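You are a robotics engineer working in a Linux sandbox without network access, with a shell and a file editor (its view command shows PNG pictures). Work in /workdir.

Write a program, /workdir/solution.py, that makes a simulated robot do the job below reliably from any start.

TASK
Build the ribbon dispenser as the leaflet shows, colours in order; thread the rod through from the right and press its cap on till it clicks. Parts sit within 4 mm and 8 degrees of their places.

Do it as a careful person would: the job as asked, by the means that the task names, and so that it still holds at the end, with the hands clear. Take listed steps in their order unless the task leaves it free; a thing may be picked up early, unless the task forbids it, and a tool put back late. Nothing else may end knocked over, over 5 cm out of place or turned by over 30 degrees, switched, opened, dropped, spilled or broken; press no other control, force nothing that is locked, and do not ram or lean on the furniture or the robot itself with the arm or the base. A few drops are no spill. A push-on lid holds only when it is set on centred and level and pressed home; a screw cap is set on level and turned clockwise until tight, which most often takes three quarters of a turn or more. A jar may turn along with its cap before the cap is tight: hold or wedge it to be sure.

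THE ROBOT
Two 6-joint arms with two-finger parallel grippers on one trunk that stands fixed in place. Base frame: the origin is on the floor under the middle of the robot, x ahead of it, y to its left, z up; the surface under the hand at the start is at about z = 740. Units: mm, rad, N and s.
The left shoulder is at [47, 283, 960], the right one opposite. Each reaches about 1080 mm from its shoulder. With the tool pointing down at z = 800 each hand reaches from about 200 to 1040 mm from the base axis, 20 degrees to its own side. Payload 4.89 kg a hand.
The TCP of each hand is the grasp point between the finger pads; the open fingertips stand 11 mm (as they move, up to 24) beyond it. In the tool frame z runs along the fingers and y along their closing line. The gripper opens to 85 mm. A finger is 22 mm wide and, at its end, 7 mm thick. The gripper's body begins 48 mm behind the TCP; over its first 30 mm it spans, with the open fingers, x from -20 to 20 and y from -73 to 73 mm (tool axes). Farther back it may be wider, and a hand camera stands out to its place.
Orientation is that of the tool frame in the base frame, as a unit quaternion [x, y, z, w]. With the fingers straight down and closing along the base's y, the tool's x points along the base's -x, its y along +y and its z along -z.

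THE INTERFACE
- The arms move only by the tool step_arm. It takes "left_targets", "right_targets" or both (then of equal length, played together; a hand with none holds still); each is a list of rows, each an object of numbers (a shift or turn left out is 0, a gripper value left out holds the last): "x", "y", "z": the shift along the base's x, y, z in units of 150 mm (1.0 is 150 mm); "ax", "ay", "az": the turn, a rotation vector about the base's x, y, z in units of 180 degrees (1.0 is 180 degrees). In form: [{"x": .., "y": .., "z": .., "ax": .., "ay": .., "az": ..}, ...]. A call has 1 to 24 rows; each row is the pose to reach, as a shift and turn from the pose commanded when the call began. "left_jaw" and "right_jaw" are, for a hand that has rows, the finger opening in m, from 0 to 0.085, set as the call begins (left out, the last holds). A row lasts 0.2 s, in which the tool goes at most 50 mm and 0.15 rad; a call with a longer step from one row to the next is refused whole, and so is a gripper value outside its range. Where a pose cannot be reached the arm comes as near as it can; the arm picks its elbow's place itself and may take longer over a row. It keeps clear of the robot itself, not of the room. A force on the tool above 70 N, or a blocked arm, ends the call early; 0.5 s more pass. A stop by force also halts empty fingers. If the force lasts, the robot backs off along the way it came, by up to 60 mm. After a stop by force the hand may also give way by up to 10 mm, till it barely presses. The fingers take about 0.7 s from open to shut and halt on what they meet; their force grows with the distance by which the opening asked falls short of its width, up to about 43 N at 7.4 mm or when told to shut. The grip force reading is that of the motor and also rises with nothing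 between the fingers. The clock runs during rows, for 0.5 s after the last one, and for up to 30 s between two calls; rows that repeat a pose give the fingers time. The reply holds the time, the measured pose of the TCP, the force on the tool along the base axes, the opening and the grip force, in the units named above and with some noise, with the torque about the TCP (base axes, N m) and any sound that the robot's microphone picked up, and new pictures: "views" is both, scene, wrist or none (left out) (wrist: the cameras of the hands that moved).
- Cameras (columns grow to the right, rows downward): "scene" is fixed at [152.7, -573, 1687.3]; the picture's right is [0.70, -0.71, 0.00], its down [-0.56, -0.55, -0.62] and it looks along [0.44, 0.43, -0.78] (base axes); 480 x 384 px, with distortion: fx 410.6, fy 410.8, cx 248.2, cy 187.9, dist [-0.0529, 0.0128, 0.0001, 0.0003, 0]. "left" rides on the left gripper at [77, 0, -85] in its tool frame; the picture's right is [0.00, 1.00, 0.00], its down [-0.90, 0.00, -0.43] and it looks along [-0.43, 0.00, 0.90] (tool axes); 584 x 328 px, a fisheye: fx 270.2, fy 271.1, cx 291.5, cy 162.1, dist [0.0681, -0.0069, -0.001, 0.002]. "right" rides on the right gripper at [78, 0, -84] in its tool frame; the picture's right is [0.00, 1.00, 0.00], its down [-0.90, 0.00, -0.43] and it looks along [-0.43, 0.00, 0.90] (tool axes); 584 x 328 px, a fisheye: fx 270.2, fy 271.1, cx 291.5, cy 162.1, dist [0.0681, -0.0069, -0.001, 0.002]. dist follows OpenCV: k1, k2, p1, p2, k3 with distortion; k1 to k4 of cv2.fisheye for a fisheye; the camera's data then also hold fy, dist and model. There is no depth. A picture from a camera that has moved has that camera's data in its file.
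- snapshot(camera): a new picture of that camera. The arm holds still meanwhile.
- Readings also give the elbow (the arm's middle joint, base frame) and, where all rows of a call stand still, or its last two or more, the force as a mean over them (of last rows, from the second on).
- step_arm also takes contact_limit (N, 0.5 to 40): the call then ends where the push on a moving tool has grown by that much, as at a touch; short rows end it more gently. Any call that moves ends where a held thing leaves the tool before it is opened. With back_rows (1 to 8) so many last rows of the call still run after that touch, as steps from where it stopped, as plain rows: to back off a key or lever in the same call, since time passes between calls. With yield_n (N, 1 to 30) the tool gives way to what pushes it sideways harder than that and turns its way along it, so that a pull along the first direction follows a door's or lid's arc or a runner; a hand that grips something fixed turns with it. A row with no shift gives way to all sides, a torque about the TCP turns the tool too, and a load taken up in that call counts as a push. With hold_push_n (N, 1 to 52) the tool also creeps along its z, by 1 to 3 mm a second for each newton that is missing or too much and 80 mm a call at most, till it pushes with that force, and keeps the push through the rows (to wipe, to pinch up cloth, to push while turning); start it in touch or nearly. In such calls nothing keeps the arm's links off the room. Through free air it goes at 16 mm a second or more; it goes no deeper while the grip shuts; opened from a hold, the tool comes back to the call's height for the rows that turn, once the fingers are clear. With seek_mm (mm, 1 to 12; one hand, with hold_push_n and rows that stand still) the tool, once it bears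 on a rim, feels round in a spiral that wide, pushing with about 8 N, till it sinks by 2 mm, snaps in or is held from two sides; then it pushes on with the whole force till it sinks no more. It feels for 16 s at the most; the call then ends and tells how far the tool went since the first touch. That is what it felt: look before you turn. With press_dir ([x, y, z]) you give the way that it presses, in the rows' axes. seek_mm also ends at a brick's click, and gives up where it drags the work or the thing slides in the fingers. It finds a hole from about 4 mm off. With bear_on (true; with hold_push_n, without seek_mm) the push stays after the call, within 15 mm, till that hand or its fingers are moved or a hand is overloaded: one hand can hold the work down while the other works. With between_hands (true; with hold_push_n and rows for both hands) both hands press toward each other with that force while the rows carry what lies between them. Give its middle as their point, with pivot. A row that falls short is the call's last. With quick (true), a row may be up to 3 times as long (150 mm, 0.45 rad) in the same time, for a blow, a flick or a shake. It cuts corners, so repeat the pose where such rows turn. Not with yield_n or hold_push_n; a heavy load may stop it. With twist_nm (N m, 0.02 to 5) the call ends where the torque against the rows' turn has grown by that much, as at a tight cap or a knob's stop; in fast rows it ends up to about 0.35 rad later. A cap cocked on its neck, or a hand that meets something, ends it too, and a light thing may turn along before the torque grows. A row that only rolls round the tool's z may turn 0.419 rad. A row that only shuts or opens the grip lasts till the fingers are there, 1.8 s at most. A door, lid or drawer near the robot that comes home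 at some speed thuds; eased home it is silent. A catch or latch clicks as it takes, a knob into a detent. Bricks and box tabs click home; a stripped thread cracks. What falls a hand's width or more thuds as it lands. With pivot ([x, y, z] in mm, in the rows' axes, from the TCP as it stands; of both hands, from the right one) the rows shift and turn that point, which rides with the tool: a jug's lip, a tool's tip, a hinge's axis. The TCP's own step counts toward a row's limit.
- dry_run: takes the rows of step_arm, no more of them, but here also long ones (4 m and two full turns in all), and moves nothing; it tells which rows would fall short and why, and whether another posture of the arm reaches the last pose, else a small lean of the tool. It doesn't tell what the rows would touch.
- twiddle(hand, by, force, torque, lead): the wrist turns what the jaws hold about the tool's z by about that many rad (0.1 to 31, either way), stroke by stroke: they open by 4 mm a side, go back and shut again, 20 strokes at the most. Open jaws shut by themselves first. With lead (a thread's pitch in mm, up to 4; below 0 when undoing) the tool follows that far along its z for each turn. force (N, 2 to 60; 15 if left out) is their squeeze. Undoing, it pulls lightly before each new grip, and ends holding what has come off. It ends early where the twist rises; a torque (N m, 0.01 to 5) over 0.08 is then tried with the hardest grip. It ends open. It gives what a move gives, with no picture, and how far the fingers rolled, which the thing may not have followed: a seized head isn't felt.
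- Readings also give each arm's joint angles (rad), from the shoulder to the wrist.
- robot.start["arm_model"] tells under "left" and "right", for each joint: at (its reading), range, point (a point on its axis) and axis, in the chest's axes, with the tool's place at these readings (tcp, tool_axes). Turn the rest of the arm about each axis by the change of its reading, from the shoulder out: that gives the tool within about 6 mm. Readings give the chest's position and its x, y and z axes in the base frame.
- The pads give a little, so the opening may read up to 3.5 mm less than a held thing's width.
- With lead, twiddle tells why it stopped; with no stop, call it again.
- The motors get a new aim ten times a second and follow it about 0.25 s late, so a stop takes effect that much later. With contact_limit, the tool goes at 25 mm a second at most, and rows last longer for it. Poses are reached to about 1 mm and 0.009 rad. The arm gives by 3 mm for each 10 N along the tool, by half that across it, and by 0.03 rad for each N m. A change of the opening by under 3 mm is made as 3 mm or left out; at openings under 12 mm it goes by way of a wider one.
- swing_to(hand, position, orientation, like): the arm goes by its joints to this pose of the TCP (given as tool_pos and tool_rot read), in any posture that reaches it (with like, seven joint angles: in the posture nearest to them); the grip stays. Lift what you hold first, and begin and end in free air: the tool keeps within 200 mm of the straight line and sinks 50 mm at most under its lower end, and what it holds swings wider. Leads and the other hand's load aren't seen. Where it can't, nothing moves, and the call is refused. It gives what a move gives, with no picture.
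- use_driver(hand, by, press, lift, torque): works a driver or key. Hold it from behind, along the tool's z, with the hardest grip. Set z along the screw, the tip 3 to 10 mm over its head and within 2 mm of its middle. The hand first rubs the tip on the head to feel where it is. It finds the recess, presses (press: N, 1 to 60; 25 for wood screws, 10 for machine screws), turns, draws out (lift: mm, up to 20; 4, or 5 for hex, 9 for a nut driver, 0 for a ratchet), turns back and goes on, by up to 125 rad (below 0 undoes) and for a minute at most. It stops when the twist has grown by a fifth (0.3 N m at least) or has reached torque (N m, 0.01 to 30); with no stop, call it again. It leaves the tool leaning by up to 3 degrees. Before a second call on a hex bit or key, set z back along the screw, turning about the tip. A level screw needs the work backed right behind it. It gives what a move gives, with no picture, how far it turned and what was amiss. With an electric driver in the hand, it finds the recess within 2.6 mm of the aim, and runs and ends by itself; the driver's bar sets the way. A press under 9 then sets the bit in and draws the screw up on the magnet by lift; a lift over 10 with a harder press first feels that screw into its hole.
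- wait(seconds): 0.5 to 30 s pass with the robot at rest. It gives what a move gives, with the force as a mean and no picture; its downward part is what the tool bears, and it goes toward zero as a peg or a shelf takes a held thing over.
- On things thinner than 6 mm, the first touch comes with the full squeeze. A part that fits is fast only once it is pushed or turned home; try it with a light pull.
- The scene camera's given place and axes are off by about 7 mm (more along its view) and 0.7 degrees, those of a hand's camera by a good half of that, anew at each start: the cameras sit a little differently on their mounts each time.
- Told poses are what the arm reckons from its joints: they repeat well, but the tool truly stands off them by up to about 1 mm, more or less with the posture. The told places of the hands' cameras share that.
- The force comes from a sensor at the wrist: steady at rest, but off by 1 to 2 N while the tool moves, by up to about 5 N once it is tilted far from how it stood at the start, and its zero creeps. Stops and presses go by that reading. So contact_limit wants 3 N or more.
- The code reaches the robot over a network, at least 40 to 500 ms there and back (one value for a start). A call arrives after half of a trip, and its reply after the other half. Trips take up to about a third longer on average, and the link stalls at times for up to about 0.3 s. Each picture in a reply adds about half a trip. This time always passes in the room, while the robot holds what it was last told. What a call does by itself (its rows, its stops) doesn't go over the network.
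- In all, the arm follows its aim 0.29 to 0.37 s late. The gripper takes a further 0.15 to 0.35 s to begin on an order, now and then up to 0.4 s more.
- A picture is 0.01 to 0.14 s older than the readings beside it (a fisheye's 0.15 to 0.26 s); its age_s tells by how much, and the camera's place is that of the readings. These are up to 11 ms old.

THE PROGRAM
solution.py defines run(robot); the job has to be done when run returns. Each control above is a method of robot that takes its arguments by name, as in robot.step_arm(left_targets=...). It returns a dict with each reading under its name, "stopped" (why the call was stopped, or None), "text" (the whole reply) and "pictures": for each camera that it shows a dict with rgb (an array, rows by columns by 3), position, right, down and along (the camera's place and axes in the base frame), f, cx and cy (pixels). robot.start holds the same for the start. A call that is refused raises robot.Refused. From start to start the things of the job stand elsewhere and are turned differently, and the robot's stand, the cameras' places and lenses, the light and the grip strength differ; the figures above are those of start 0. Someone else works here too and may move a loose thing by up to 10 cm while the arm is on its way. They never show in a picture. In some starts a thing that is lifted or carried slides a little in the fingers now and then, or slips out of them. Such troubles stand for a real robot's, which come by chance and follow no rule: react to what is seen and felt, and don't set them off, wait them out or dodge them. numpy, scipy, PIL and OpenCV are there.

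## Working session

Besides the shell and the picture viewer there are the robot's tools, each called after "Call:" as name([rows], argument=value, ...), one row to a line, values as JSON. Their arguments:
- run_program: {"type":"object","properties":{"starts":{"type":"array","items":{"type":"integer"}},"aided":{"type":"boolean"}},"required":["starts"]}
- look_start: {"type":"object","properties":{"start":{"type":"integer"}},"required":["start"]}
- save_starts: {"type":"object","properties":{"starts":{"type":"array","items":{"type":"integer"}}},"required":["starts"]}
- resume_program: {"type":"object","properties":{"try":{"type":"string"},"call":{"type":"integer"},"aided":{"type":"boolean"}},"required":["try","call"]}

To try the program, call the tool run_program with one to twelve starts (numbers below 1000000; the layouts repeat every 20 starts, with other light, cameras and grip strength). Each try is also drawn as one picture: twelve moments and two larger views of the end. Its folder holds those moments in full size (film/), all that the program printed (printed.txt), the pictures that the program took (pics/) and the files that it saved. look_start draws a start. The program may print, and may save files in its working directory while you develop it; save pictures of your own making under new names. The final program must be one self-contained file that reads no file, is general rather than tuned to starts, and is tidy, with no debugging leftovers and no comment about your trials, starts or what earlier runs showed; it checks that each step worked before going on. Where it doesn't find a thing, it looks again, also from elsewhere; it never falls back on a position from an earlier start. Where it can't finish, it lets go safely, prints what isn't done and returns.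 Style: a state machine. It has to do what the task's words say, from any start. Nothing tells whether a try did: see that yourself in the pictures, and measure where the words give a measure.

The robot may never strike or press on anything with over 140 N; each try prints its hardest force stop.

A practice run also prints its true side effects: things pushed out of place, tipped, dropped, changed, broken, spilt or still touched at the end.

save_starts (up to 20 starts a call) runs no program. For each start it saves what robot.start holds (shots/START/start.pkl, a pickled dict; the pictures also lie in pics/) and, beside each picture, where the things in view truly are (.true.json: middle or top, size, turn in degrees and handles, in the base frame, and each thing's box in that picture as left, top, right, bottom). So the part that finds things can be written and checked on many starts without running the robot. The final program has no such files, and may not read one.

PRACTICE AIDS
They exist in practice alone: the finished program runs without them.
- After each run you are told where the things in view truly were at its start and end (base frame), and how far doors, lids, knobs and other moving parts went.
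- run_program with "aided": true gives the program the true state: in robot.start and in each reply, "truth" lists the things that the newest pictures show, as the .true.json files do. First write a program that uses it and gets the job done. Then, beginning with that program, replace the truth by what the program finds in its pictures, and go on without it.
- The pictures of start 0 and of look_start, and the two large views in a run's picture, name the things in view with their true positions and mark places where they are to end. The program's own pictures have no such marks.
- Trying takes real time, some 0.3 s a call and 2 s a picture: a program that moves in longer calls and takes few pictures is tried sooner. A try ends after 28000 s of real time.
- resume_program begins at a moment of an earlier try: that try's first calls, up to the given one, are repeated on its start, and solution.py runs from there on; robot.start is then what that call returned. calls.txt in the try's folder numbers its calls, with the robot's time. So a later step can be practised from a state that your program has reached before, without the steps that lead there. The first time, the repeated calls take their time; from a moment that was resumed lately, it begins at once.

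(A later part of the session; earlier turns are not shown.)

```bash
cd /workdir && cat src/c_*.py src/d_*.py
```

```text
# ====================================================================== pictures

class Camera:
    """A hand's camera: how it truly sits on its mount, and the hue that the table has in it."""

    def __init__(self):
        self.mount = EYE
        self.table_hue = None


class View:
    """One fisheye picture, with the poses of its camera and of the tool that carries it."""

    def __init__(self, picture, camera, gap):
        self.camera, self.gap = camera, gap
        self.slack = EYE  # how far the arm stood off its told pose, as far as a fit has shown it
        self.blockers = []  # what stood in the way only while this picture was taken
        axes = Rotation.from_matrix(np.c_[picture["right"], picture["down"], picture["along"]]).as_matrix()
        self.told = pose(picture["position"], axes)
        self.tool = self.told @ inverse(CAMERA_IN_TOOL)  # for the fingers in the picture only
        self.focal = np.array([picture["f"], picture["fy"]])
        self.centre = np.array([picture["cx"], picture["cy"]])
        self.lens = np.r_[np.array(picture["dist"])[::-1], 1.0]
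        self.rgb = np.asarray(picture["rgb"], np.float32)
        self.size = np.array(self.rgb.shape[1::-1])
        self.free = self.free_pixels()
        self.tones = self.tones_against_table()

    @property
    def pose(self):
        return self.told @ self.camera.mount @ self.slack

    def pixels(self, local):
        """Where points given in the camera's frame appear."""
        radius = np.hypot(local[..., 0], local[..., 1]) + 1e-12
        angle = np.arctan2(radius, local[..., 2])
        return local[..., :2] * (angle * np.polyval(self.lens, angle ** 2) / radius)[..., None] * self.focal + self.centre

    def project(self, points):
        return self.pixels(carry(inverse(self.pose), points))

    def sample(self, image, pixels, how=cv2.INTER_LINEAR):
        pixels = pixels.astype(np.float32)
        return cv2.remap(image, pixels[..., 0], pixels[..., 1], how)

    def shows(self, pixels):
        return self.sample(self.free, pixels.reshape(-1, 1, 2)).reshape(pixels.shape[:-1]) > 0.99

    def sees(self, points, blockers):
        """Which points are in the picture and behind none of some shapes."""
        seen = self.shows(self.project(points)) if len(points) else np.zeros(0, bool)
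        for shape, where in blockers + self.blockers:
            back = inverse(where)
            seen[seen] = ~shape.hides(carry(back, points[seen]), carry(back, self.pose[:3, 3]), 0.8)
        return seen

    def tones_at(self, points):
        return self.sample(self.tones, self.project(points)[:, None])[:, 0]

    def free_pixels(self):
        """The part of the picture that neither the lens's rim nor the fingers cover."""
        columns, rows = np.meshgrid(np.arange(self.size[0]), np.arange(self.size[1]))
        free = (np.hypot(columns - self.centre[0], rows - self.centre[1]) < 1.08 * self.focal[0]).astype(np.uint8)
        to_camera = inverse(self.pose) @ self.tool
        for solid in gripper_shape(round(self.gap), False).solids[3:]:
            hull = cv2.convexHull(self.pixels(carry(to_camera, solid.corners)).astype(np.int32))
            cv2.fillConvexPoly(free, hull, 0)
        margin = 5 if self.camera.mount is not EYE else 21
        free = cv2.erode(free, np.ones((margin, margin), np.uint8))
        free[:3], free[-3:], free[:, :3], free[:, -3:] = 0, 0, 0, 0
        return free.astype(np.float32)

    def tones_against_table(self):
        """Log brightness, log red/green and log green/blue, all zero for the table's wood."""
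        red, green, blue = np.moveaxis(np.log(cv2.GaussianBlur(self.rgb, (0, 0), 0.7) + 8), -1, 0)
        tones = np.dstack([(red + green + blue) / 3, red - green, green - blue])
        clipped = self.rgb[..., 0] >= 248
        if self.camera.table_hue is None:
            values = tones[(self.free > 0) & ~clipped & (self.rgb[..., 0] > 110)]
            warm = values[values[:, 2] > np.percentile(values[:, 2], 88) - 0.1]
            self.camera.table_hue = np.median(warm[:, 1:], axis=0)
        tones[..., 1:] -= self.camera.table_hue
        burnt = clipped & (tones[..., 2] > -0.16)
        tones[burnt, 1:] = np.maximum(tones[burnt, 1:], 0)
        values = tones[self.free > 0]
        table = values[np.linalg.norm(values[:, 1:], axis=1) < 0.06]
        tones[..., 0] -= np.median(table[:, 0]) if len(table) > 2000 else np.percentile(values[:, 0], 75)
        return tones


# ====================================================================== fitting shapes to edges

MOUNT_SPREAD = np.r_[3.0, 3.0, 6.0, np.radians([0.4, 0.4, 0.4])]
ARM_SPREAD = np.r_[0.5, 0.5, 0.5, np.radians([0.08, 0.08, 0.08])]


class Edges:
    """The edge points of a thing that one view should show, and the picture's steps across them."""

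    STRIDE = 0.5

    def __init__(self, view, shape, where, blockers, width, masked=True):
        self.view = view
        chosen = shape.shown(carry(inverse(where), view.pose[:3, 3]))
        if masked:
            chosen = chosen[view.sees(carry(where, shape.points[chosen]), blockers)]
        self.points, tangents = shape.points[chosen], shape.tangents[chosen]
        self.count = len(self.points)
        if self.count:
            self.pixels = view.project(carry(where, self.points))
            along = unit(view.project(carry(where, self.points + 0.3 * tangents)) - self.pixels)
            self.normals = along[:, ::-1] * [1, -1]
            self.offsets = np.arange(-2 * width - 6, 2 * width + 7) * self.STRIDE
            self.steps = self.steps_across(along, masked)

    def steps_across(self, along, masked):
        """The size of the colour step at each offset, with hue counting more than brightness."""
        lines = self.pixels[:, None] + self.offsets[:, None] * self.normals[:, None]
        colour = np.mean([self.view.sample(self.view.rgb, lines + k * along[:, None], cv2.INTER_CUBIC)
                          for k in (-1.4, 0, 1.4)], axis=0)
        slope = gaussian_filter1d(colour, 1.6, axis=1, order=1) / self.STRIDE
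        level = gaussian_filter1d(colour, 8.0, axis=1) + 25
        change = slope / level
        brightness = change.mean(2)
        hue = np.linalg.norm(change - brightness[..., None], axis=2)
        return np.hypot(brightness, 2.0 * hue) * (self.view.sample(self.view.free, lines) if masked else 1)

    def motion(self, where):
        """Pixels across the edges per shift and turn of the thing (its frame), and per those of the camera."""
        to_camera = inverse(self.view.pose) @ where
        local = carry(to_camera, self.points)
        gradient = np.stack([((self.view.pixels(local + 0.05 * axis) - self.pixels) * self.normals).sum(1) / 0.05
                             for axis in np.eye(3)], axis=1)
        own = gradient @ to_camera[:3, :3]
        return np.c_[own, np.cross(self.points, own)], -np.c_[gradient, np.cross(local, gradient)]

    def ridges(self):
        """The steps that are stronger than their neighbours, rated from 0 to 1."""
        steps = self.steps
        peaks = np.zeros_like(steps)
        peaks[:, 1:-1] = (steps[:, 1:-1] > steps[:, :-2]) & (steps[:, 1:-1] >= steps[:, 2:])
        return peaks * steps ** 2 / (steps ** 2 + 0.035 ** 2)

    def nearest(self, width):
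        """For each point the offset of the step that most likely is its edge, and that step's rating."""
        ridges = self.ridges() * (abs(self.offsets) <= width)
        best = (ridges * np.exp(-0.5 * (self.offsets / (0.7 * width)) ** 2)).argmax(1).clip(1, len(self.offsets) - 2)
        rows = np.arange(self.count)
        before, at, after = (self.steps[rows, best + k] for k in (-1, 0, 1))
        fraction = np.clip(0.5 * (before - after) / (before - 2 * at + after - 1e-9), -1, 1)
        return self.offsets[best] + self.STRIDE * fraction, ridges[rows, best]


def spread(shifts, turns, frame=EYE):
    """A matrix whose columns are the one-sigma shifts and turns of a thing, along the axes of a frame in it."""
    axes, origin = frame[:3, :3], frame[:3, 3]
    columns = [np.r_[axis, 0, 0, 0] * size for axis, size in zip(axes.T, shifts)]
    columns += [np.r_[np.cross(origin, axis), axis] * np.radians(size) for axis, size in zip(axes.T, turns)]
    return np.array([column for column in columns if column.any()]).T


class Fit:
    """The pose at which a shape's edges best lie on those of some pictures."""

    def __init__(self, views, shape, guess, freedom, blockers=(), play=1.0):
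        self.views, self.shape, self.blockers = [copy(view) for view in views], shape, list(blockers)
        self.pose, self.freedom = guess, freedom
        self.moved = np.zeros(freedom.shape[1])
        self.play = ARM_SPREAD * play * (len(views) > 1)
        self.slacks = {view: np.zeros(6) for view in self.views}
        self.score, self.count = 0.0, 0

    @property
    def merit(self):
        """The score, lessened where few edges bear it out."""
        return self.score * self.count / (self.count + 15)

    def share(self, tone):
        """How much of the shape has a tone, as far as the pictures show it."""
        points = carry(self.pose, self.shape.core)
        values = np.concatenate([tone(view.tones_at(points))[view.sees(points, self.blockers)] for view in self.views])
        return values.sum() / max(len(values), 1)

    def edges(self, width):
        found = [Edges(view, self.shape, self.pose, self.blockers, width) for view in self.views]
        return [edges for edges in found if edges.count]

    def step(self, amounts):
        self.pose = self.pose @ twist(self.freedom @ amounts)
        self.moved += amounts

    def search(self, reach=1.0):
        """Random search, from blurred steps to sharp ones, over the poses that the freedom allows."""
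        found = self.edges(24)
        if not found:
            return self
        rates = np.concatenate([edges.motion(self.pose)[0] for edges in found]) @ self.freedom / Edges.STRIDE
        ridges = np.concatenate([edges.ridges() for edges in found]).astype(np.float32)
        every = max(1, len(rates) // 300)
        rates, ridges = rates[::every], ridges[::every]
        rows, length = np.arange(len(rates)), ridges.shape[1]
        random = np.random.default_rng(0)
        scale = np.sqrt((rates ** 2).mean(0)) + 1e-6
        trials = random.normal(size=(3000, len(scale))) * reach
        for blur in (5.0, 3.5, 2.5, 1.8, 1.4):
            soft = np.max([np.roll(ridges, k, 1) * np.exp(-0.5 * (k / blur) ** 2) for k in range(-10, 11)], axis=0)
            soft = soft - 0.7 * soft.mean(1, keepdims=True)
            soft[:, [0, -1]] = 0
            at = np.rint(trials @ rates.T + length // 2).astype(int).clip(0, length - 1)
            merit = soft[rows, at].mean(1) - 0.004 * ((trials + self.moved) ** 2).sum(1)
            best = trials[np.argsort(-merit)[:40]]
            jitter = random.normal(size=(1200, len(scale))) * np.minimum(0.5 * blur / scale, 0.5 * reach)
            trials = np.r_[best, np.tile(best, (30, 1)) + jitter]
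        self.step(best[0])
        return self

    def refine(self, widths=(4, 3, 2, 2), camera=None, fingers=False):
        """Robust least squares on the nearest steps; with a camera, its mount is solved for too."""
        for width in widths:
            found = self.edges(width)
            if not found:
                self.score, self.count = 0.0, 0
                return self
            own = len(self.moved)
            known = np.r_[self.moved, untwist(camera.mount) / MOUNT_SPREAD if camera else np.zeros(6),
                          np.ravel([self.slacks[edges.view] for edges in found])]
            blocks = []
            for index, edges in enumerate(found):
                of_thing, of_camera = edges.motion(self.pose)
                rates = np.zeros((edges.count, len(known)))
                rates[:, :own] = of_thing @ self.freedom
                rates[:, own:own + 6] = of_camera * MOUNT_SPREAD * bool(camera)
                rates[:, own + 6 * index + 6:own + 6 * index + 12] = of_camera * self.play
                blocks.append((rates, *edges.nearest(width)))
                if fingers:
                    tips = Edges(edges.view, FINGERTIPS, edges.view.tool, [], width, masked=False)
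                    rates = np.zeros((tips.count, len(known)))
                    rates[:, own:own + 6] = tips.motion(edges.view.tool)[1] * MOUNT_SPREAD
                    blocks.append((rates, *tips.nearest(width)))
            rates, offsets, ratings = (np.concatenate(part) for part in zip(*blocks))
            amounts = np.zeros(len(known))
            for softness in np.linspace(width / 2, width / 5, 6):
                weights = 2.0 * ratings / (1 + ((offsets - rates @ amounts) / softness) ** 2)
                stiffness = rates.T @ (rates * weights[:, None]) + np.eye(len(known))
                amounts = np.linalg.solve(stiffness, rates.T @ (weights * offsets) - known)
            self.step(amounts[:own])
            if camera:
                camera.mount = camera.mount @ twist(amounts[own:own + 6] * MOUNT_SPREAD)
            else:
                for edges, more in zip(found, amounts[own + 6:].reshape(-1, 6)):
                    self.slacks[edges.view] += more
                    edges.view.slack = edges.view.slack @ twist(more * self.play)
            self.score = float(np.mean(ratings * np.exp(-0.5 * ((offsets - rates @ amounts) / 0.8) ** 2)))
            self.count = len(offsets)
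        return self

    def solve(self):
        return self.search().search().search(0.4).refine()


# ====================================================================== finding things by colour, seen from above

NEUTRAL = (-0.16, -0.28)


def around(point, reach):
    return point[0] - reach, point[0] + reach, point[1] - reach, point[1] + reach


def hue_distance(tones, hue):
    return np.hypot(tones[..., 1] - hue[0], tones[..., 2] - hue[1])


def neutral(tones):
    return ramp(hue_distance(tones, NEUTRAL), 0.19, 0.11)


def gray(tones):
    return neutral(tones) * ramp(tones[..., 0], -0.9, -0.6)


def white(tones):
    return neutral(tones) * ramp(tones[..., 0], -0.08, 0.17)


def wood(tones):
    return ramp(hue_distance(tones, (0.01, 0.02)), 0.17, 0.10) * ramp(tones[..., 0], -0.9, -0.6)


def beech(tones):
    return ramp(0.08 * tones[..., 1] + 0.12 * tones[..., 2], 0.005, 0.016) * ramp(hue_distance(tones, (0.08, 0.12)), 0.4, 0.25)


def dark(tones):
    return ramp(tones[..., 0], -0.1, -0.7)


def groove(tones):
    shade = np.ascontiguousarray(tones[..., 0] - 0.5 * tones[..., 2])
    return ramp(cv2.morphologyEx(shade, cv2.MORPH_BLACKHAT, np.ones((7, 7), np.uint8)), 0.05, 0.3)


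def walnut(tones):
    return ramp(tones[..., 1] - 0.5 * tones[..., 2], 0.0, 0.08) * ramp(tones[..., 0], -0.15, -0.45) \
        * ramp(tones[..., 1], 0.6, 0.45)


def cherry(tones):
    return ramp(tones[..., 1], 0.25, 0.45) * ramp(tones[..., 2], 0.0, -0.12)


RIBBONS = {
    "white": lambda tones: neutral(tones) * ramp(tones[..., 0], -0.45, -0.15),
    "green": lambda tones: ramp(tones[..., 1], -0.28, -0.42) * ramp(tones[..., 0], -0.3, -0.6),
    "red": lambda tones: ramp(tones[..., 1], 0.35, 0.55),
    "yellow": lambda tones: ramp(tones[..., 2], 0.3, 0.55) * ramp(tones[..., 1], 0.35, 0.2),
    "purple": lambda tones: ramp(tones[..., 2], -0.45, -0.65),
}


def patch(half_x, half_y, x=0.0, y=0.0):
    return lambda u, v: (abs(u - x) <= half_x) & (abs(v - y) <= half_y)


def ring(inner, outer):
    return lambda u, v: (np.hypot(u, v) >= inner) & (np.hypot(u, v) <= outer)


def less(area, hole):
    return lambda u, v: area(u, v) & ~hole(u, v)


def slots(u, v):
    return np.any([patch(3.5, 21, x, SLOT_Y)(u, v) for x in (-END_X, END_X) + DIVIDER_XS], axis=0)


class Stencil:
    """How a thing looks from above: areas with the tones that they should, or should not, have."""

    def __init__(self, radius, cell, heights, parts):
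        self.radius, self.cell, self.heights, self.parts = radius, cell, heights, parts


BOARD_STENCIL = Stencil(195, 5, [14], [(1, gray, less(patch(115, 130), patch(85, 100))),
                                       (-1, gray, less(patch(135, 150), patch(118, 133)))])
LEAFLET_STENCIL = Stencil(250, 5, [4], [(1, wood, patch(205, 10, y=-14)), (-1, wood, patch(205, 12, y=14)),
                                        (1, neutral, patch(205, 7, y=9)),
                                        (-0.3, neutral, less(patch(240, 8, y=8), patch(215, 30)))])
BASE_STENCIL = Stencil(140, 2.5, [BASE_TOP], [(0.5, beech, less(patch(104, 54), patch(88, 34))),
                                              (-0.5, beech, less(patch(119, 69), patch(107, 57))),
                                              (1, groove, slots), (-1, groove, less(patch(100, 21, y=SLOT_Y), slots))])
GUIDE_STENCIL = Stencil(120, 2.5, [12, 26], [(1, walnut, patch(97, 7)),
                                             (-0.7, dark, less(patch(112, 26), patch(104, 17)))])
CAP_STENCILS = [Stencil(30, 2, [top + 17], [(1, cherry, ring(0, 9)), (-1, cherry, ring(22, 29))]) for top in (0, BOARD_TOP)]
ROLL_STENCILS = {colour: Stencil(46, 2, [25, 32, 39], [(0.6, tone, ring(22.5, 26.5)), (0.6, white, ring(8, 17)),
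                                                        (-0.3, white, ring(0, 4)), (-0.5, white, ring(37, 45))])
                 for colour, tone in RIBBONS.items()}


class Overhead:
    """Pictures laid onto a level plane, leaving out what known things cover."""

    def __init__(self, views, area, height, cell, covers=()):
        self.xs, self.ys = np.arange(area[0], area[1], cell), np.arange(area[2], area[3], cell)
        self.x, self.y = np.meshgrid(self.xs, self.ys)
        points = np.dstack([self.x, self.y, np.full(self.x.shape, TABLE_Z + height)])
        self.tones, self.weights = [], []
        for view in views:
            free = view.free.copy()
            for shape, where in covers:
                for solid in shape.solids:
                    local = carry(inverse(view.pose) @ where, solid.skin)
                    local = local[local[:, 2] > 0.2 * np.linalg.norm(local, axis=1)]
                    if len(local) > 2:
                        cv2.fillConvexPoly(free, cv2.convexHull(view.pixels(local).astype(np.int32)), 0)
            pixels = view.project(points)
            steepness = unit(view.pose[:3, 3] - points)[..., 2]
            self.tones.append(view.sample(view.tones, pixels))
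            self.weights.append(view.sample(free, pixels) * np.clip(steepness, 0, 1) ** 4)
        self.total = np.sum(self.weights, axis=0)
        self.seen = (self.total > 0.02).astype(np.float32)

    def layer(self, tone):
        summed = sum(tone(tones) * weights for tones, weights in zip(self.tones, self.weights))
        return (self.seen * summed / np.maximum(self.total, 1e-6)).astype(np.float32)


def find(views, stencil, area, yaws=(0,), covers=()):
    """The best place for a stencil in an area (x0, x1, y0, y1): its score, and a pose at the height that fits."""
    rim = stencil.radius
    reach = np.arange(-(rim // stencil.cell), rim // stencil.cell + 1) * stencil.cell
    x, y = np.meshgrid(reach, reach)
    best = (-np.inf, None)
    for height in stencil.heights:
        plan = Overhead(views, np.add(area, [-rim, rim, -rim, rim]), height, stencil.cell, covers)
        inside = (plan.x >= area[0]) & (plan.x <= area[1]) & (plan.y >= area[2]) & (plan.y <= area[3])
        size = [fft.next_fast_len(length, real=True) for length in plan.x.shape]
        layers = {tone: fft.rfft2(plan.layer(tone), size) for _, tone, _ in stencil.parts}
        for yaw in yaws:
            cos, sin = np.cos(np.radians(yaw)), np.sin(np.radians(yaw))
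            spectrum = 0
            for weight, tone, region in stencil.parts:
                kernel = region(x * cos + y * sin, y * cos - x * sin).astype(np.float32)
                spectrum = spectrum + layers[tone] * fft.rfft2(kernel * (weight / kernel.sum()), size).conj()
            score = np.roll(fft.irfft2(spectrum, size), len(reach) // 2, (0, 1))[:len(plan.ys), :len(plan.xs)]
            score[~inside] = -9
            at = np.unravel_index(score.argmax(), score.shape)
            if score[at] > best[0]:
                best = (float(score[at]), flat(plan.x[at], plan.y[at], TABLE_Z + height, yaw))
    return best


def front_edge(views, covers):
    """The table's near edge, as the slope and offset of x over y."""
    plan = Overhead(views, (300, 720, -450, 350), 0, 4, covers)
    change = np.cumsum((3 * plan.layer(wood) - 1) * plan.seen, axis=1)
    edge = plan.xs[change.argmin(1)]
    slope = np.median((edge[100:] - edge[:100]) / (plan.ys[100:] - plan.ys[:100]))
    return slope, np.median(edge - slope * plan.ys)


# ====================================================================== finding things by their edges, however they lie

class EdgeField:
    """For some pictures, how clearly an edge of each direction runs through each point over a patch of the table."""

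    CELL, LAYER, DIRECTIONS, LIFTS = 2.5, 5.0, 8, 8

    def __init__(self, views, centre, reach, shape, covers):
        self.views, self.shape = views, shape
        self.centre = np.r_[centre[:2], TABLE_Z]
        self.rim = int(shape.radius / self.CELL) + 2
        self.span = 2 * int(reach / self.CELL)
        area = around(centre, (self.rim + self.span // 2) * self.CELL)
        heights = np.arange(self.LIFTS + min(2 * shape.radius, 70) // self.LAYER + 1) * self.LAYER
        plans = (Overhead(views, area, height, self.CELL / 2, covers) for height in heights)
        layers = [[self.oriented(*seen) for seen in zip(plan.tones, plan.weights)] for plan in plans]
        self.field = np.ascontiguousarray(np.transpose(layers, (1, 2, 0, 3, 4)))

    def oriented(self, tones, weights):
        """Edges by the direction across them. An even grain does not count."""
        down, right = np.gradient(tones * np.float32([1, 2, 2]), axis=(0, 1))
        doubled = np.dstack([(right ** 2 - down ** 2).sum(2), 2 * (right * down).sum(2)])
        doubled *= ((weights > 0.04) / (np.linalg.norm(doubled, axis=2) + 0.025 ** 2))[..., None]
        doubled = (cv2.GaussianBlur(doubled, (0, 0), 1.2) - cv2.GaussianBlur(doubled, (0, 0), 7))[::2, ::2]
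        angles = 2 * np.pi * np.arange(self.DIRECTIONS) / self.DIRECTIONS
        return np.int16([100 * doubled @ [np.cos(angle), np.sin(angle)] for angle in angles])

    def best_place(self, rotation):
        """The score and pose of the place where the shape, so turned, lies best on the edges."""
        where = self.shape.standing(rotation, self.centre)
        total, count = np.zeros((self.LIFTS, self.span, self.span), np.int16), 0
        for view, field in zip(self.views, self.field):
            eye = view.pose[:3, 3]
            chosen = self.shape.shown(carry(inverse(where), eye))
            chosen = chosen[::1 + len(chosen) // 60]
            points, tangents = carry(where, self.shape.points[chosen]), self.shape.tangents[chosen] @ rotation[:3, :3].T
            sight = eye - points
            along = tangents - sight * tangents[:, 2:] / sight[:, 2:]
            directions = np.rint(np.arctan2(along[:, 0], -along[:, 1]) / np.pi * self.DIRECTIONS).astype(int)
            cells = np.rint((points - self.centre) / [self.CELL, self.CELL, self.LAYER]).astype(int) + [self.rim, self.rim, 0]
            for direction, (x, y, z) in zip(directions % self.DIRECTIONS, cells):
                total += field[direction, z:z + self.LIFTS, y:y + self.span, x:x + self.span]
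            count += len(chosen)
        z, y, x = np.unravel_index(total.argmax(), total.shape)
        found = shift((x - self.span // 2) * self.CELL, (y - self.span // 2) * self.CELL, z * self.LAYER) @ where
        return total[z, y, x] / (count + 20), found

    def poses(self, rotations):
        """The best place for each of some rotations, the likeliest first."""
        return [where for _, where in sorted(map(self.best_place, rotations), key=lambda place: -place[0])]
```

```bash
cd /workdir && cat src/e_*.py src/f_*.py
```

```text
# ====================================================================== one arm

class Setback(Exception):
    """A step did not work. The state machine decides how to go on."""


class Lost(Setback):
    """A thing is not where it was thought to be."""

    def __init__(self, thing):
        super().__init__(f"the {thing.name} is not where it was")
        self.thing = thing


class NoWay(Setback):
    """No clear way leads to a pose."""


def lean(degrees):
    """Fingers down, tilted so that the camera rises (above zero) or sinks (below zero)."""
    return turn(Y, degrees) @ DOWN


def straight(start, goal, step, step_degrees=7.5):
    """Poses along the straight way from start to goal, without the start."""
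    way = goal[:3, 3] - start[:3, 3]
    spin = Rotation.from_matrix(goal[:3, :3] @ start[:3, :3].T).as_rotvec()
    count = int(np.ceil(max(np.linalg.norm(way) / step, np.degrees(np.linalg.norm(spin)) / step_degrees, 1)))
    return [pose(start[:3, 3] + way * k / count, Rotation.from_rotvec(spin * k / count).as_matrix() @ start[:3, :3])
            for k in range(1, count + 1)]


class Hand:
    """One arm with its gripper and camera."""

    UPPER_ARM, FOREARM, SIDE_STEP, WRIST_STEP, TOOL_LENGTH = 425.0, 392.0, 127.0, 100.0, 242.0
    ROLL_RANGE, GIRTH = 175.0, 53.0

    def __init__(self, robot, side):
        self.robot, self.side = robot, side
        self.sign = 1 if side == "left" else -1
        self.shoulder = np.add(robot.start["chest position"], robot.start["arm_model"][side]["point"][0])
        self.home = shift(500, self.sign * 480, TABLE_Z + 300) @ DOWN
        self.camera = Camera()
        self.partner = self.load = None
        self.unloaded = np.zeros(3)  # the force read just before the load was taken
        self.read(robot.start)
        self.aim, self.doubt = self.pose, 1.0  # the pose that the arm was last told, and the variance of that guess

    def read(self, reply):
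        self.pose = pose(reply[self.side + "_tool_pos"], Rotation.from_quat(reply[self.side + "_tool_rot"]).as_matrix())
        self.gap = reply[self.side + "_finger_gap"]
        self.force = np.array(reply[self.side + "_contact_force"])
        self.reply = reply

    @property
    def gripper(self):
        return gripper_shape(round(self.gap)), self.pose

    @property
    def parked(self):
        return apart(self.aim, self.home)[0] < 10

    # ---- kinematics

    def wrist(self, position, direction):
        """The wrist's centre, the normal of the arm's plane and the middle wrist axis, for a tool point and axis."""
        centre = position - self.TOOL_LENGTH * direction
        out = centre - self.shoulder
        side = np.clip(self.sign * self.SIDE_STEP / np.hypot(out[0], out[1]), -1, 1)
        azimuth = np.arctan2(out[1], out[0]) + np.arcsin(side)
        normal = np.array([-np.sin(azimuth), np.cos(azimuth), 0])
        return centre, normal, unit(np.cross(direction, normal))

    def roll(self, tool):
        """The angle of the last joint."""
        axis = self.wrist(tool[:3, 3], tool[:3, 2])[2]
        return np.degrees(np.arctan2(np.cross(axis, tool[:3, 0]) @ tool[:3, 2], -axis @ tool[:3, 0]))

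    def posture(self, tool):
        """How well a pose is within reach (above zero: reached), and the middles of balls round wrist and forearm."""
        centre, normal, axis = self.wrist(tool[:3, 3], tool[:3, 2])
        joint = centre - self.WRIST_STEP * axis + self.sign * self.SIDE_STEP * normal
        out = joint - self.shoulder
        span = np.linalg.norm(out)
        along = min((span ** 2 + self.UPPER_ARM ** 2 - self.FOREARM ** 2) / (2 * span), self.UPPER_ARM)
        elbow = self.shoulder + along * unit(out) + np.sqrt(self.UPPER_ARM ** 2 - along ** 2) * unit(np.cross(out, normal))
        fold = angle_between(tool[:3, 2], joint - elbow)
        ease = min(self.UPPER_ARM + self.FOREARM - 8 - span, span - 260, 3 * (self.ROLL_RANGE - 6 - abs(self.roll(tool))),
                   3 * (75 - abs(90 - angle_between(tool[:3, 2], normal))), 3 * (140 - fold))
        housings = ((centre, tool[:3, 2]), (centre - self.WRIST_STEP * axis, axis), (joint, normal))
        balls = [middle + offset * way for middle, way in housings for offset in (-30, 30)]
        balls += [joint + (elbow - joint) * share for share in np.arange(0.1, 1, 0.15)]
        return ease, np.array(balls)

    def sweep(self, start, goal, step=42.0):
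        """Like a straight way, but the last joint turns evenly, so that it never has to pass its stops."""
        rolls = self.roll(start), self.roll(goal)
        tilt = untwist(swing(start[:3, 2], goal[:3, 2]))
        count = max(len(straight(start, goal, step)), int(abs(rolls[1] - rolls[0]) / 9))
        while True:
            poses = []
            for share in np.arange(1, count + 1) / count:
                position = start[:3, 3] + share * (goal[:3, 3] - start[:3, 3])
                direction = twist(tilt * share)[:3, :3] @ start[:3, 2]
                spin = turn(-direction, rolls[0] + share * (rolls[1] - rolls[0]))[:3, :3]
                x_axis = spin @ -self.wrist(position, direction)[2]
                poses.append(pose(position, np.c_[x_axis, np.cross(direction, x_axis), direction]))
            if max(apart(a, b)[1] for a, b in zip([start] + poses, poses)) < 8.2 or count > 150:
                return poses
            count += 1 + count // 6

    def way(self, start, goal):
        """With a load, the way that turns it least, if the wrist can follow that; else a sweep."""
        poses = straight(start, goal, 42)
        rolls = [self.roll(tool) for tool in [start] + poses]
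        if self.load and abs(np.diff(rolls)).max() < 15 and all(self.posture(tool)[0] > 0 for tool in poses):
            return poses
        return self.sweep(start, goal)

    # ---- moving

    def send(self, poses, jaw=None, **options):
        """One call of the arm. Returns why it was stopped, or None."""
        rows = []
        for target in poses:
            way = (target[:3, 3] - self.aim[:3, 3]) / 150
            spin = Rotation.from_matrix(target[:3, :3] @ self.aim[:3, :3].T).as_rotvec() / np.pi
            rows.append(dict(zip(("x", "y", "z", "ax", "ay", "az"), map(float, np.r_[way, spin]))))
        options[self.side + "_targets"] = rows
        if jaw is not None:
            options[self.side + "_jaw"] = jaw / 1000
        moved = apart(self.aim, poses[-1])[0] > 4
        self.read(self.robot.step_arm(**options))
        self.partner.read(self.reply)
        if self.reply["stopped"] and apart(self.partner.aim, self.partner.pose)[0] > 1:
            self.partner.aim, self.partner.doubt = self.partner.pose, 4.0
        stopped = self.reply["stopped"]
        distance, angle = apart(self.pose, poses[-1])
        if stopped and "row's line" in stopped:
            way = [step for a, b in zip([self.aim] + poses, poses) for step in straight(a, b, 0.2)]
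            self.aim = min(way, key=lambda step: np.linalg.norm((step - self.pose)[:3, 3]))
        elif stopped or distance > 15 or angle > 6:
            self.aim, self.doubt = self.pose, 4.0
        else:
            self.aim = poses[-1]
            if moved and not options.get("contact_limit"):
                gain = self.doubt / (self.doubt + 0.2)
                self.aim = self.aim @ twist(gain * untwist(inverse(self.aim) @ self.pose))
                self.doubt = (1 - gain) * self.doubt + 0.01
        if stopped and "left the tool" in stopped and self.load:
            raise Setback(f"the {self.load.name} slipped out of the fingers")
        return stopped

    def follow(self, poses, jaw=None, **options):
        for first in range(0, len(poses), 20):
            if self.send(poses[first:first + 20], jaw, **options):
                return self.reply["stopped"]
            jaw = None
        return None

    def go(self, poses, jaw=None):
        """A move through free air."""
        stopped = self.follow(poses, jaw)
        if stopped or apart(self.pose, poses[-1])[0] > 8:
            raise Setback(f"the {self.side} arm did not get through ({stopped or 'fell short'})")

    def slide(self, goal, step=20.0, jaw=None):
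        self.go(straight(self.aim, goal, step), jaw)

    def rise(self, height, step=15.0):
        self.slide(shift(z=height) @ self.aim, step)

    def feel(self, goal, limit, step=2.0):
        """A straight move that ends at a touch. Returns by how much it stayed short of the goal."""
        way = unit(goal[:3, 3] - self.aim[:3, 3])
        self.follow(straight(self.aim, goal, step), contact_limit=limit)
        return (goal[:3, 3] - self.pose[:3, 3]) @ way

    def rub(self, across, along):
        """Bears lightly on the rim that the load has met and circles over it, so that the load can sink in."""
        centre = shift(z=-1.5) @ self.aim
        circles = [min(1, (21 - k) / 8) * (np.sin(k) * across + np.cos(k) * along) for k in range(22)]
        self.send([shift(*offset) @ centre for offset in circles] + [centre])

    def wiggle(self):
        """A dying sway that leaves a held part in the middle of its play."""
        centre = self.aim
        sways = [centre @ flat(0.5 * size, size, 0, 0) for size in (1.6, -1.3, 1.0, -0.7)]
        sways += [centre @ turn(Z, size) for size in (2.2, -1.8, 1.4, -1.0, 0.6, 0)]
        self.send([sway for sway in sways for _ in range(2)])

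    def grip(self, opening):
        self.send([self.aim] * 6, opening)

    def look(self):
        self.send([self.aim] * 2, views="wrist")
        pictures = self.reply["pictures"] or self.robot.snapshot(camera=self.side)["pictures"]
        return View(pictures[self.side], self.camera, self.gap)


# ====================================================================== the workbench: what is where, and how to get there

class Bench:
    """Both hands and all known things, with collision checks and ways between poses."""

    def __init__(self, robot):
        self.left, self.right = Hand(robot, "left"), Hand(robot, "right")
        self.left.partner, self.right.partner = self.right, self.left
        self.things, self.boards, self.lost = [], [], []
        self.front = None  # the table's near edge

    def shapes(self, without=()):
        return [(thing.shape, thing.pose) for thing in self.things if thing not in without and thing not in self.lost]

    def riders(self, carrier):
        return [thing for thing in self.things if carrier is not None and thing.parent is carrier]

    def off_boards(self, points):
        """How far points lie outside the boards' outlines; negative over a board."""
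        return np.min([(abs(carry(inverse(board.pose), points)[..., :2]) - BOARD_HALF).max(-1) for board in self.boards], 0)

    def ground(self, point):
        """The point of the table or of a board under a point."""
        return np.r_[point[:2], TABLE_Z + BOARD_TOP * (self.off_boards(point) < 0)]

    def room(self, hand, tool, gap=None, without=(), limit=30.0):
        """The least clearance of an arm, its gripper and its load at a pose, up to a limit."""
        gripper = gripper_shape(round(hand.gap if gap is None else gap))
        movers = [(gripper, tool)]
        if hand.load and hand.load not in without:
            movers.append((hand.load.shape, tool @ hand.load.place))
        other, girth, obstacles = hand.partner, Hand.GIRTH, self.shapes([hand.load, *self.riders(hand.load), *without])
        balls = hand.posture(tool)[1]
        limit = min(limit, balls[:, 2].min() - girth - TABLE_Z)
        if other not in without:
            other_balls = other.posture(other.pose)[1]
            limit = min(limit, np.linalg.norm(balls[:, None] - other_balls, axis=2).min() - 2 * girth - 15)
            limit = gripper.distance(carry(inverse(tool), other_balls), limit + girth) - girth
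            obstacles.append(other.gripper)
        for shape, where in movers:
            limit = min(limit, carry(where, shape.skin)[:, 2].min() - TABLE_Z)
        for shape, where in obstacles:
            limit = shape.distance(carry(inverse(where), balls), limit + girth) - girth
            for mover, mover_pose in movers:
                limit = room_between(mover, mover_pose, shape, where, limit)
        return limit

    def route(self, hand, goal, gap, margin):
        """The lowest way to a pose that keeps a margin, except near ends that are themselves tighter."""
        ends = [(end[:3, 3], self.room(hand, end, gap, limit=margin)) for end in (hand.aim, goal)]
        if ends[1][1] < 2:
            return None

        def clear(tool):
            wanted = min(room + 0.2 * np.linalg.norm(tool[:3, 3] - end) for end, room in ends)
            return self.room(hand, tool, gap, limit=margin) >= min(margin, wanted) - 1

        for stops in self.detours(hand, goal):
            poses = [way for a, b in zip([hand.aim] + stops, stops) for way in hand.way(a, b)]
            if all(hand.posture(way)[0] > -5 for way in poses) \
                    and all(clear(way) for a, b in zip([hand.aim] + poses, poses) for way in straight(a, b, 22)):
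                return poses
        return None

    def make_way(self, hand, poses, gap=None, margin=15):
        """Parks the other hand if it is free and too near to any of these poses."""
        other = hand.partner
        if not other.load and not other.parked and any(self.room(hand, tool, gap, self.things) < margin for tool in poses):
            self.park(other)

    def travel(self, hand, goal, jaw=None):
        """Takes a hand to a pose. The other hand makes way if it has to and can."""
        gap, other = max(hand.gap, jaw or 0), hand.partner
        if goal is not hand.home:
            self.make_way(hand, [goal], gap, 20)
        poses = self.route(hand, goal, gap, 14)
        if poses is None and not other.load and not other.parked and goal is not hand.home:
            self.park(other)
            poses = self.route(hand, goal, gap, 14)
        poses = poses or self.route(hand, goal, gap, 7)
        if poses is None:
            raise NoWay(f"no clear way for the {hand.side} hand")
        hand.go(poses, jaw)

    @staticmethod
    def detours(hand, goal):
        yield [goal]
        start = hand.aim
        for height in TABLE_Z + np.array([100, 130, 170, 220, 290, 370]):
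            up, over = (shift(z=max(0, height - end[2, 3])) @ end for end in (start, goal))
            yield [up, over, goal]
            middle = (up[:3, 3] + over[:3, 3]) / 2
            for x in (middle[0] - 60, 560):
                via = hand.sweep(up, over)
                via = via[len(via) // 2]
                yield [up, shift(x=x - via[0, 3]) @ via, over, goal]

    def park(self, hand):
        if not hand.parked:
            self.travel(hand, hand.home)

    # ---- looking

    def look(self, hand):
        view = hand.look()
        view.blockers = [hand.partner.gripper]
        return view

    def viewpoint(self, point, yaw, tilt, distance):
        """The tool pose from which a point appears in the part of the picture that the fingers leave free."""
        rotation = turn(Z, yaw) @ lean(tilt)
        camera = rotation @ CAMERA_IN_TOOL
        return shift(*(point - carry(camera @ turn(X, 13), distance * Z))) @ rotation

    def look_at(self, hand, point, yaw=0.0, tilt=0.0, distance=220.0):
        """A picture of a point, from the feasible pose that is nearest to the wanted one."""
        choices = [(abs(dyaw) + 1.5 * abs(dtilt) + 0.6 * more, yaw + dyaw, tilt + dtilt, distance + more)
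                   for dyaw in (0, -20, 20, -45, 45) for dtilt in (0, -15, 15, -30) for more in (0, 50, 110, 200)]
        jaw = None if hand.load else 85
        for _, *choice in sorted(choices):
            tool = self.viewpoint(point, *choice)
            if hand.posture(tool)[0] > 10 and self.room(hand, tool, jaw) >= 20:
                with suppress(NoWay):
                    self.travel(hand, tool, jaw)
                    return self.look(hand)
        raise NoWay(f"no place for the {hand.side} camera")

    def look_round(self, hand, point, angles, distance):
        """Pictures of a point from those of some yaws and tilts that can be reached; two at the least."""
        views = []
        for yaw, tilt in angles:
            with suppress(NoWay):
                views.append(self.look_at(hand, point, yaw, tilt, distance))
        if len(views) < 2:
            raise NoWay(f"too few places for the {hand.side} camera")
        return views
```

```bash
cd /workdir && cat src/g_*.py
```

```text
# ====================================================================== the parts: how each is found, held and put in

def on_table(where):
    return shift(z=TABLE_Z - where[2, 3]) @ where


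class Hold(NamedTuple):
    """A way to hold a part."""

    tool: np.ndarray  # the tool's pose in the part's frame
    width: float  # between the pads
    cost: float  # what speaks against it
    wobble: float  # by how much the part can tilt against the pads

    @property
    def opening(self):
        return min(self.width + 18, 85)


def pinch(fingertips, width, cost=0.0, wobble=0.2):
    """The hold that has the middle between the fingers' ends at a pose."""
    return Hold(fingertips @ shift(z=-finger_reach(width)), width, cost, wobble)


def by_corners(tilt):
    """The pose of tilted fingertips whose low corners are at the origin."""
    sin, cos = np.sin(np.radians(tilt)), np.cos(np.radians(tilt))
    return shift(-11 * cos * np.sign(tilt), 0, 11 * abs(sin)) @ lean(tilt)


def spins(step=15):
    return [turn(Z, yaw) for yaw in range(0, 360, step)]


class Part(Thing):
    """A thing that is looked for and taken up. Subclasses tell its looks, its holds and its way into the dispenser."""

    axis = None  # of a round part
    symmetries = [EYE]  # the poses that map it onto itself
    rests = [EYE]  # the attitudes in which it lies on something level, the most useful first
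    attitudes = [EYE]  # a sample of those that it may have after a fall
    holds = []
    good_fit = 0.5  # the least score of its edges in pictures
    good_share = 0.45  # the least share of it that has its tone in pictures
    snug = spread((1, 1, 0.7), (1, 1, 1))  # how far off its pose can be in a stand or a seat
    way_out = Z  # from its seat, in the frame of the base
    depth = SLOT_DEPTH  # how far from its seat it first can touch
    show = 70.0  # how far from its seat both cameras measure it
    watch_tilt = -30.0  # of the hand that looks on

    def __init__(self, name, shape, tone, hand, seat=None):
        super().__init__(name, shape, EYE)
        self.tone = tone
        self.hand = hand  # the one that puts it in
        self.seat = seat  # the pose that it is to have in the frame of the base; for the base itself, on the table
        self.niches = []  # the stand or seat that it may fall into: each a thing, and a pose in that thing's frame
        self.freedom = self.loose(EYE)  # how far off its pose can be
        self.hold = None
        self.done = False

    @property
    def watch_points(self):
        """The point of it that goes in first, and the point of the base where it does."""
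        return self.shape.middle, carry(self.seat, self.shape.middle)

    def stand_on(self, board, place):
        self.parent, self.place, self.freedom = board, place, self.snug
        self.niches.append((board, place))
        return self

    def looks_right(self, fit):
        return fit.score > self.good_fit and fit.share(self.tone) > self.good_share

    def remoteness(self, points):
        """How far points are from where its hand works best."""
        return np.linalg.norm(points[..., :2] - [620, 150 * self.hand.sign], axis=-1)

    def level_frame(self, where):
        """The room's axes at its middle, in its own frame."""
        return pose(self.shape.middle, where[:3, :3].T)

    def loose(self, where):
        angle = min(10, 400 / self.shape.radius)
        return spread((4, 4, 4), (angle, angle, angle), self.level_frame(where))

    def planar(self, where):
        return spread((3, 3, 0), (0, 0, min(5, 170 / self.shape.radius)), self.level_frame(where))

    def slip_freedom(self):
        """How it can move between the pads."""
        return spread((2.5, 0.7, 2.5), (self.hold.wobble, 4, self.hold.wobble), inverse(self.place) @ shift(z=14))

    def squared(self, where):
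        """The same pose, with a round part turned about its axis so that its y axis is level."""
        if self.axis is None:
            return where
        upward, up = abs(np.cross(Y, self.axis)), where[2, :3]
        return where @ turn(self.axis, np.degrees(np.arctan2(self.axis @ np.cross(upward, up), upward @ up)))

    def landings(self):
        """Its attitudes at all yaws."""
        yaws = np.linspace(0, 360, int(1.2 * self.shape.radius) + 8, endpoint=False)
        return [turn(Z, yaw) @ attitude for attitude in self.attitudes
                for yaw in (yaws if self.axis is None or abs(attitude[2, :3] @ self.axis) < 0.99 else [0])]

    def guesses(self, views, area, covers):
        """Poses that its colours suggest, each with how far off it can be."""
        return []


class Board(Part):
    def __init__(self, name, place):
        super().__init__(name, BOARD, gray, None)
        self.put(place)

    def guesses(self, views, area, covers):
        where = on_table(find(views, BOARD_STENCIL, area, yaw_of(self.pose) + np.arange(-45, 46, 3), covers)[1])
        return [(where, self.planar(where))]


class Base(Part):
    good_fit, good_share = 0.55, 0.25
    holds = [pinch(shift(0, SLOT_Y, BASE_TOP + 1.2) @ spin @ DOWN, 47.0) for spin in spins(180)]

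    def __init__(self, hand):
        super().__init__("base", BASE, beech, hand)

    def guesses(self, views, area, covers):
        score, where = find(views, BASE_STENCIL, area, range(0, 360, 3), covers)
        freedom = spread((4, 8, 0), (0, 0, 2))
        flipped = where @ shift(y=2 * SLOT_Y) @ turn(Z, 180)
        return [(on_table(where), freedom), (on_table(flipped), freedom)] if score > 0.35 else []


class Plate(Part):
    snug = spread((1.5, 0.3, 0), (0, 0, 0))
    symmetries = spins(180)
    rests = [turn(Y, -90), turn(Y, 90)]
    attitudes = [tilt @ turn(Y, -90) for tilt in [EYE] + leaning(30, range(0, 360, 60)) + leaning(60, range(0, 360, 36))
                 + leaning(90, range(0, 180, 30))]

    def __init__(self, name, shape, tone, hand, x):
        super().__init__(name, shape, tone, hand, shift(x, SLOT_Y, BASE_TOP - SLOT_DEPTH))
        thickness, width, height = 2 * shape.skin[:, 0].max(), 2 * shape.skin[:, 1].max(), shape.skin[:, 2].max()
        self.holds = [pinch(shift(z=33) @ turn(Z, 90) @ DOWN, thickness)]
        for spin, tilt, (sink, cost) in product(spins(180), (62, 45, -45, 25, -25, 0), ((3, 25), (-0.5, 29))):
            fingertips = turn(Y, 90) @ spin @ shift(z=-sink - thickness / 2) @ by_corners(tilt)
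            self.holds += [pinch(side @ shift(z=z) @ fingertips, width, cost + more, 1.5)
                           for side in self.symmetries for z, more in ((35, 0), (18, 5))]
            self.holds += [pinch(shift(z=height / 2) @ turn(X, 90) @ fingertips, height, cost + 4, 1.5)]

    def looks_right(self, fit):
        return fit.merit > 0.6 and super().looks_right(fit)


class Roll(Part):
    axis, depth, watch_tilt = Z, 54.0, -25.0
    symmetries = [flip @ spin for flip in (EYE, turn(Y, 180)) for spin in spins()]
    rests = [EYE, turn(Y, 180), turn(Y, -90)]
    attitudes = [turn(Y, -tilt) for tilt in (0, 22, 45, 68, 90)]
    holds = [pinch(shift(z=1.5) @ turn(Z, 180 * (tilt < 0)) @ lean(tilt) @ shift(z=3.5), 56.0, cost, 0.5)
             for tilt, cost in ((55, 0), (45, 5), (-45, 9), (25, 14), (0, 14), (90, 14))]
    holds += [pinch(shift(z=3) @ DOWN, 56.0, 24, 0.5)]

    def __init__(self, colour, hand):
        seat = shift(ROLL_XS[colour], SLOT_Y, AXIS_HEIGHT) @ pose(rotation=np.array([Z, -Y, X]).T)
        super().__init__(colour + " roll", ROLL, RIBBONS[colour], hand, seat)
        self.colour, self.good_share = colour, 0.3 if colour == "white" else 0.12

    def guesses(self, views, area, covers):
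        score, where = find(views, ROLL_STENCILS[self.colour], area, covers=covers)
        return [(where @ shift(z=-12.5), self.loose(where))] if score > 0.6 else []


class Rod(Part):
    axis, watch_tilt = X, -45.0
    good_fit, good_share = 0.45, 0.35
    snug = spread((5, 3, 0.7), (0, 0.4, 2), shift(x=-90))
    way_out, depth, show = X, ROD_SHAFT, ROD_SHAFT + 14
    rests = [turn(Y, -2.4)]
    attitudes = [turn(Y, tilt) for tilt in (-18, -10, -2.4, 5, 13)]
    holds = [pinch(shift(x=12.5) @ turn(Z, 180) @ lean(tilt) @ shift(z=beyond), 22.0, cost)
             for tilt, beyond, cost in ((-35, 4.5, 0), (-35, 2.5, 4))]
    holds += [pinch(shift(x=8, z=-5) @ spin @ DOWN, 22.0, 14) for spin in spins(180)]
    watch_points = np.array([30 - ROD_SHAFT, 0, 0]), np.array([END_X - 20, SLOT_Y, AXIS_HEIGHT])

    def __init__(self, hand):
        super().__init__("rod", ROD, dark, hand, shift(END_X + 4, SLOT_Y, AXIS_HEIGHT))

    def slip_freedom(self):
        return spread((2, 0.3, 2), (0, 2.5, 0.8), shift(x=8))


class Cap(Part):
    axis, good_fit = Z, 0.57
    way_out, depth, show = -X, 14.0, 30.0
    symmetries = spins()
    rests = [EYE, turn(Y, -90), turn(Y, 180)]
    attitudes = [turn(Y, -tilt) for tilt in range(0, 181, 45)]
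    holds = [pinch(shift(z=-1.5) @ lean(-35), 22.0, 0, 0.5), pinch(shift(z=3) @ lean(-55) @ shift(z=3), 22.0, 6, 0.5)]
    holds += [pinch(lean(tilt) @ shift(z=1.5), 22.0, 14, 0.5) for tilt in range(-135, 181, 45)]
    holds += [pinch(shift(-3, aside) @ turn(Y, 90) @ turn(Z, 90) @ DOWN, 20.0, 18 + abs(aside), 0.5) for aside in (0, 4, -4)]

    def __init__(self, hand):
        seat = shift(-END_X - 14, SLOT_Y, AXIS_HEIGHT) @ pose(rotation=np.array([-Z, -Y, -X]).T)
        super().__init__("cap", CAP, cherry, hand, seat)

    def guesses(self, views, area, covers):
        found = [find(views, stencil, area, covers=covers) for stencil in CAP_STENCILS]
        return [(where @ shift(z=-7), spread((4, 4, 0.5), (0, 0, 0))) for score, where in found if score > 0.3]


class Guide(Part):
    depth, show = 14.0, 30.0
    symmetries = spins(180)
    rests = [EYE, turn(X, 90), turn(X, -90)]
    attitudes = [turn(Y, pitch) @ turn(X, roll) for pitch in (0, -10, 10) for roll in (0, 45, 90, 180)]
    holds = [pinch(shift(z=13.5 + 11 * abs(np.sin(np.radians(tilt)))) @ turn(Z, 90) @ lean(tilt), 35.2, 0.4 * abs(tilt))
             for tilt in (0, -20, -35, -50, 50, -90, 90)]

    def __init__(self, hand):
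        super().__init__("guide", GUIDE, walnut, hand, shift(0, PEG_Y, BASE_TOP))

    def guesses(self, views, area, covers):
        score, where = find(views, GUIDE_STENCIL, area, range(0, 180, 3), covers)
        freedom = spread((5, 5, 5), (3, 6, 2), shift(z=8))
        return [(where @ shift(z=-6) @ rest @ shift(z=-6), freedom) for rest in self.rests] if score > 0.35 else []
```

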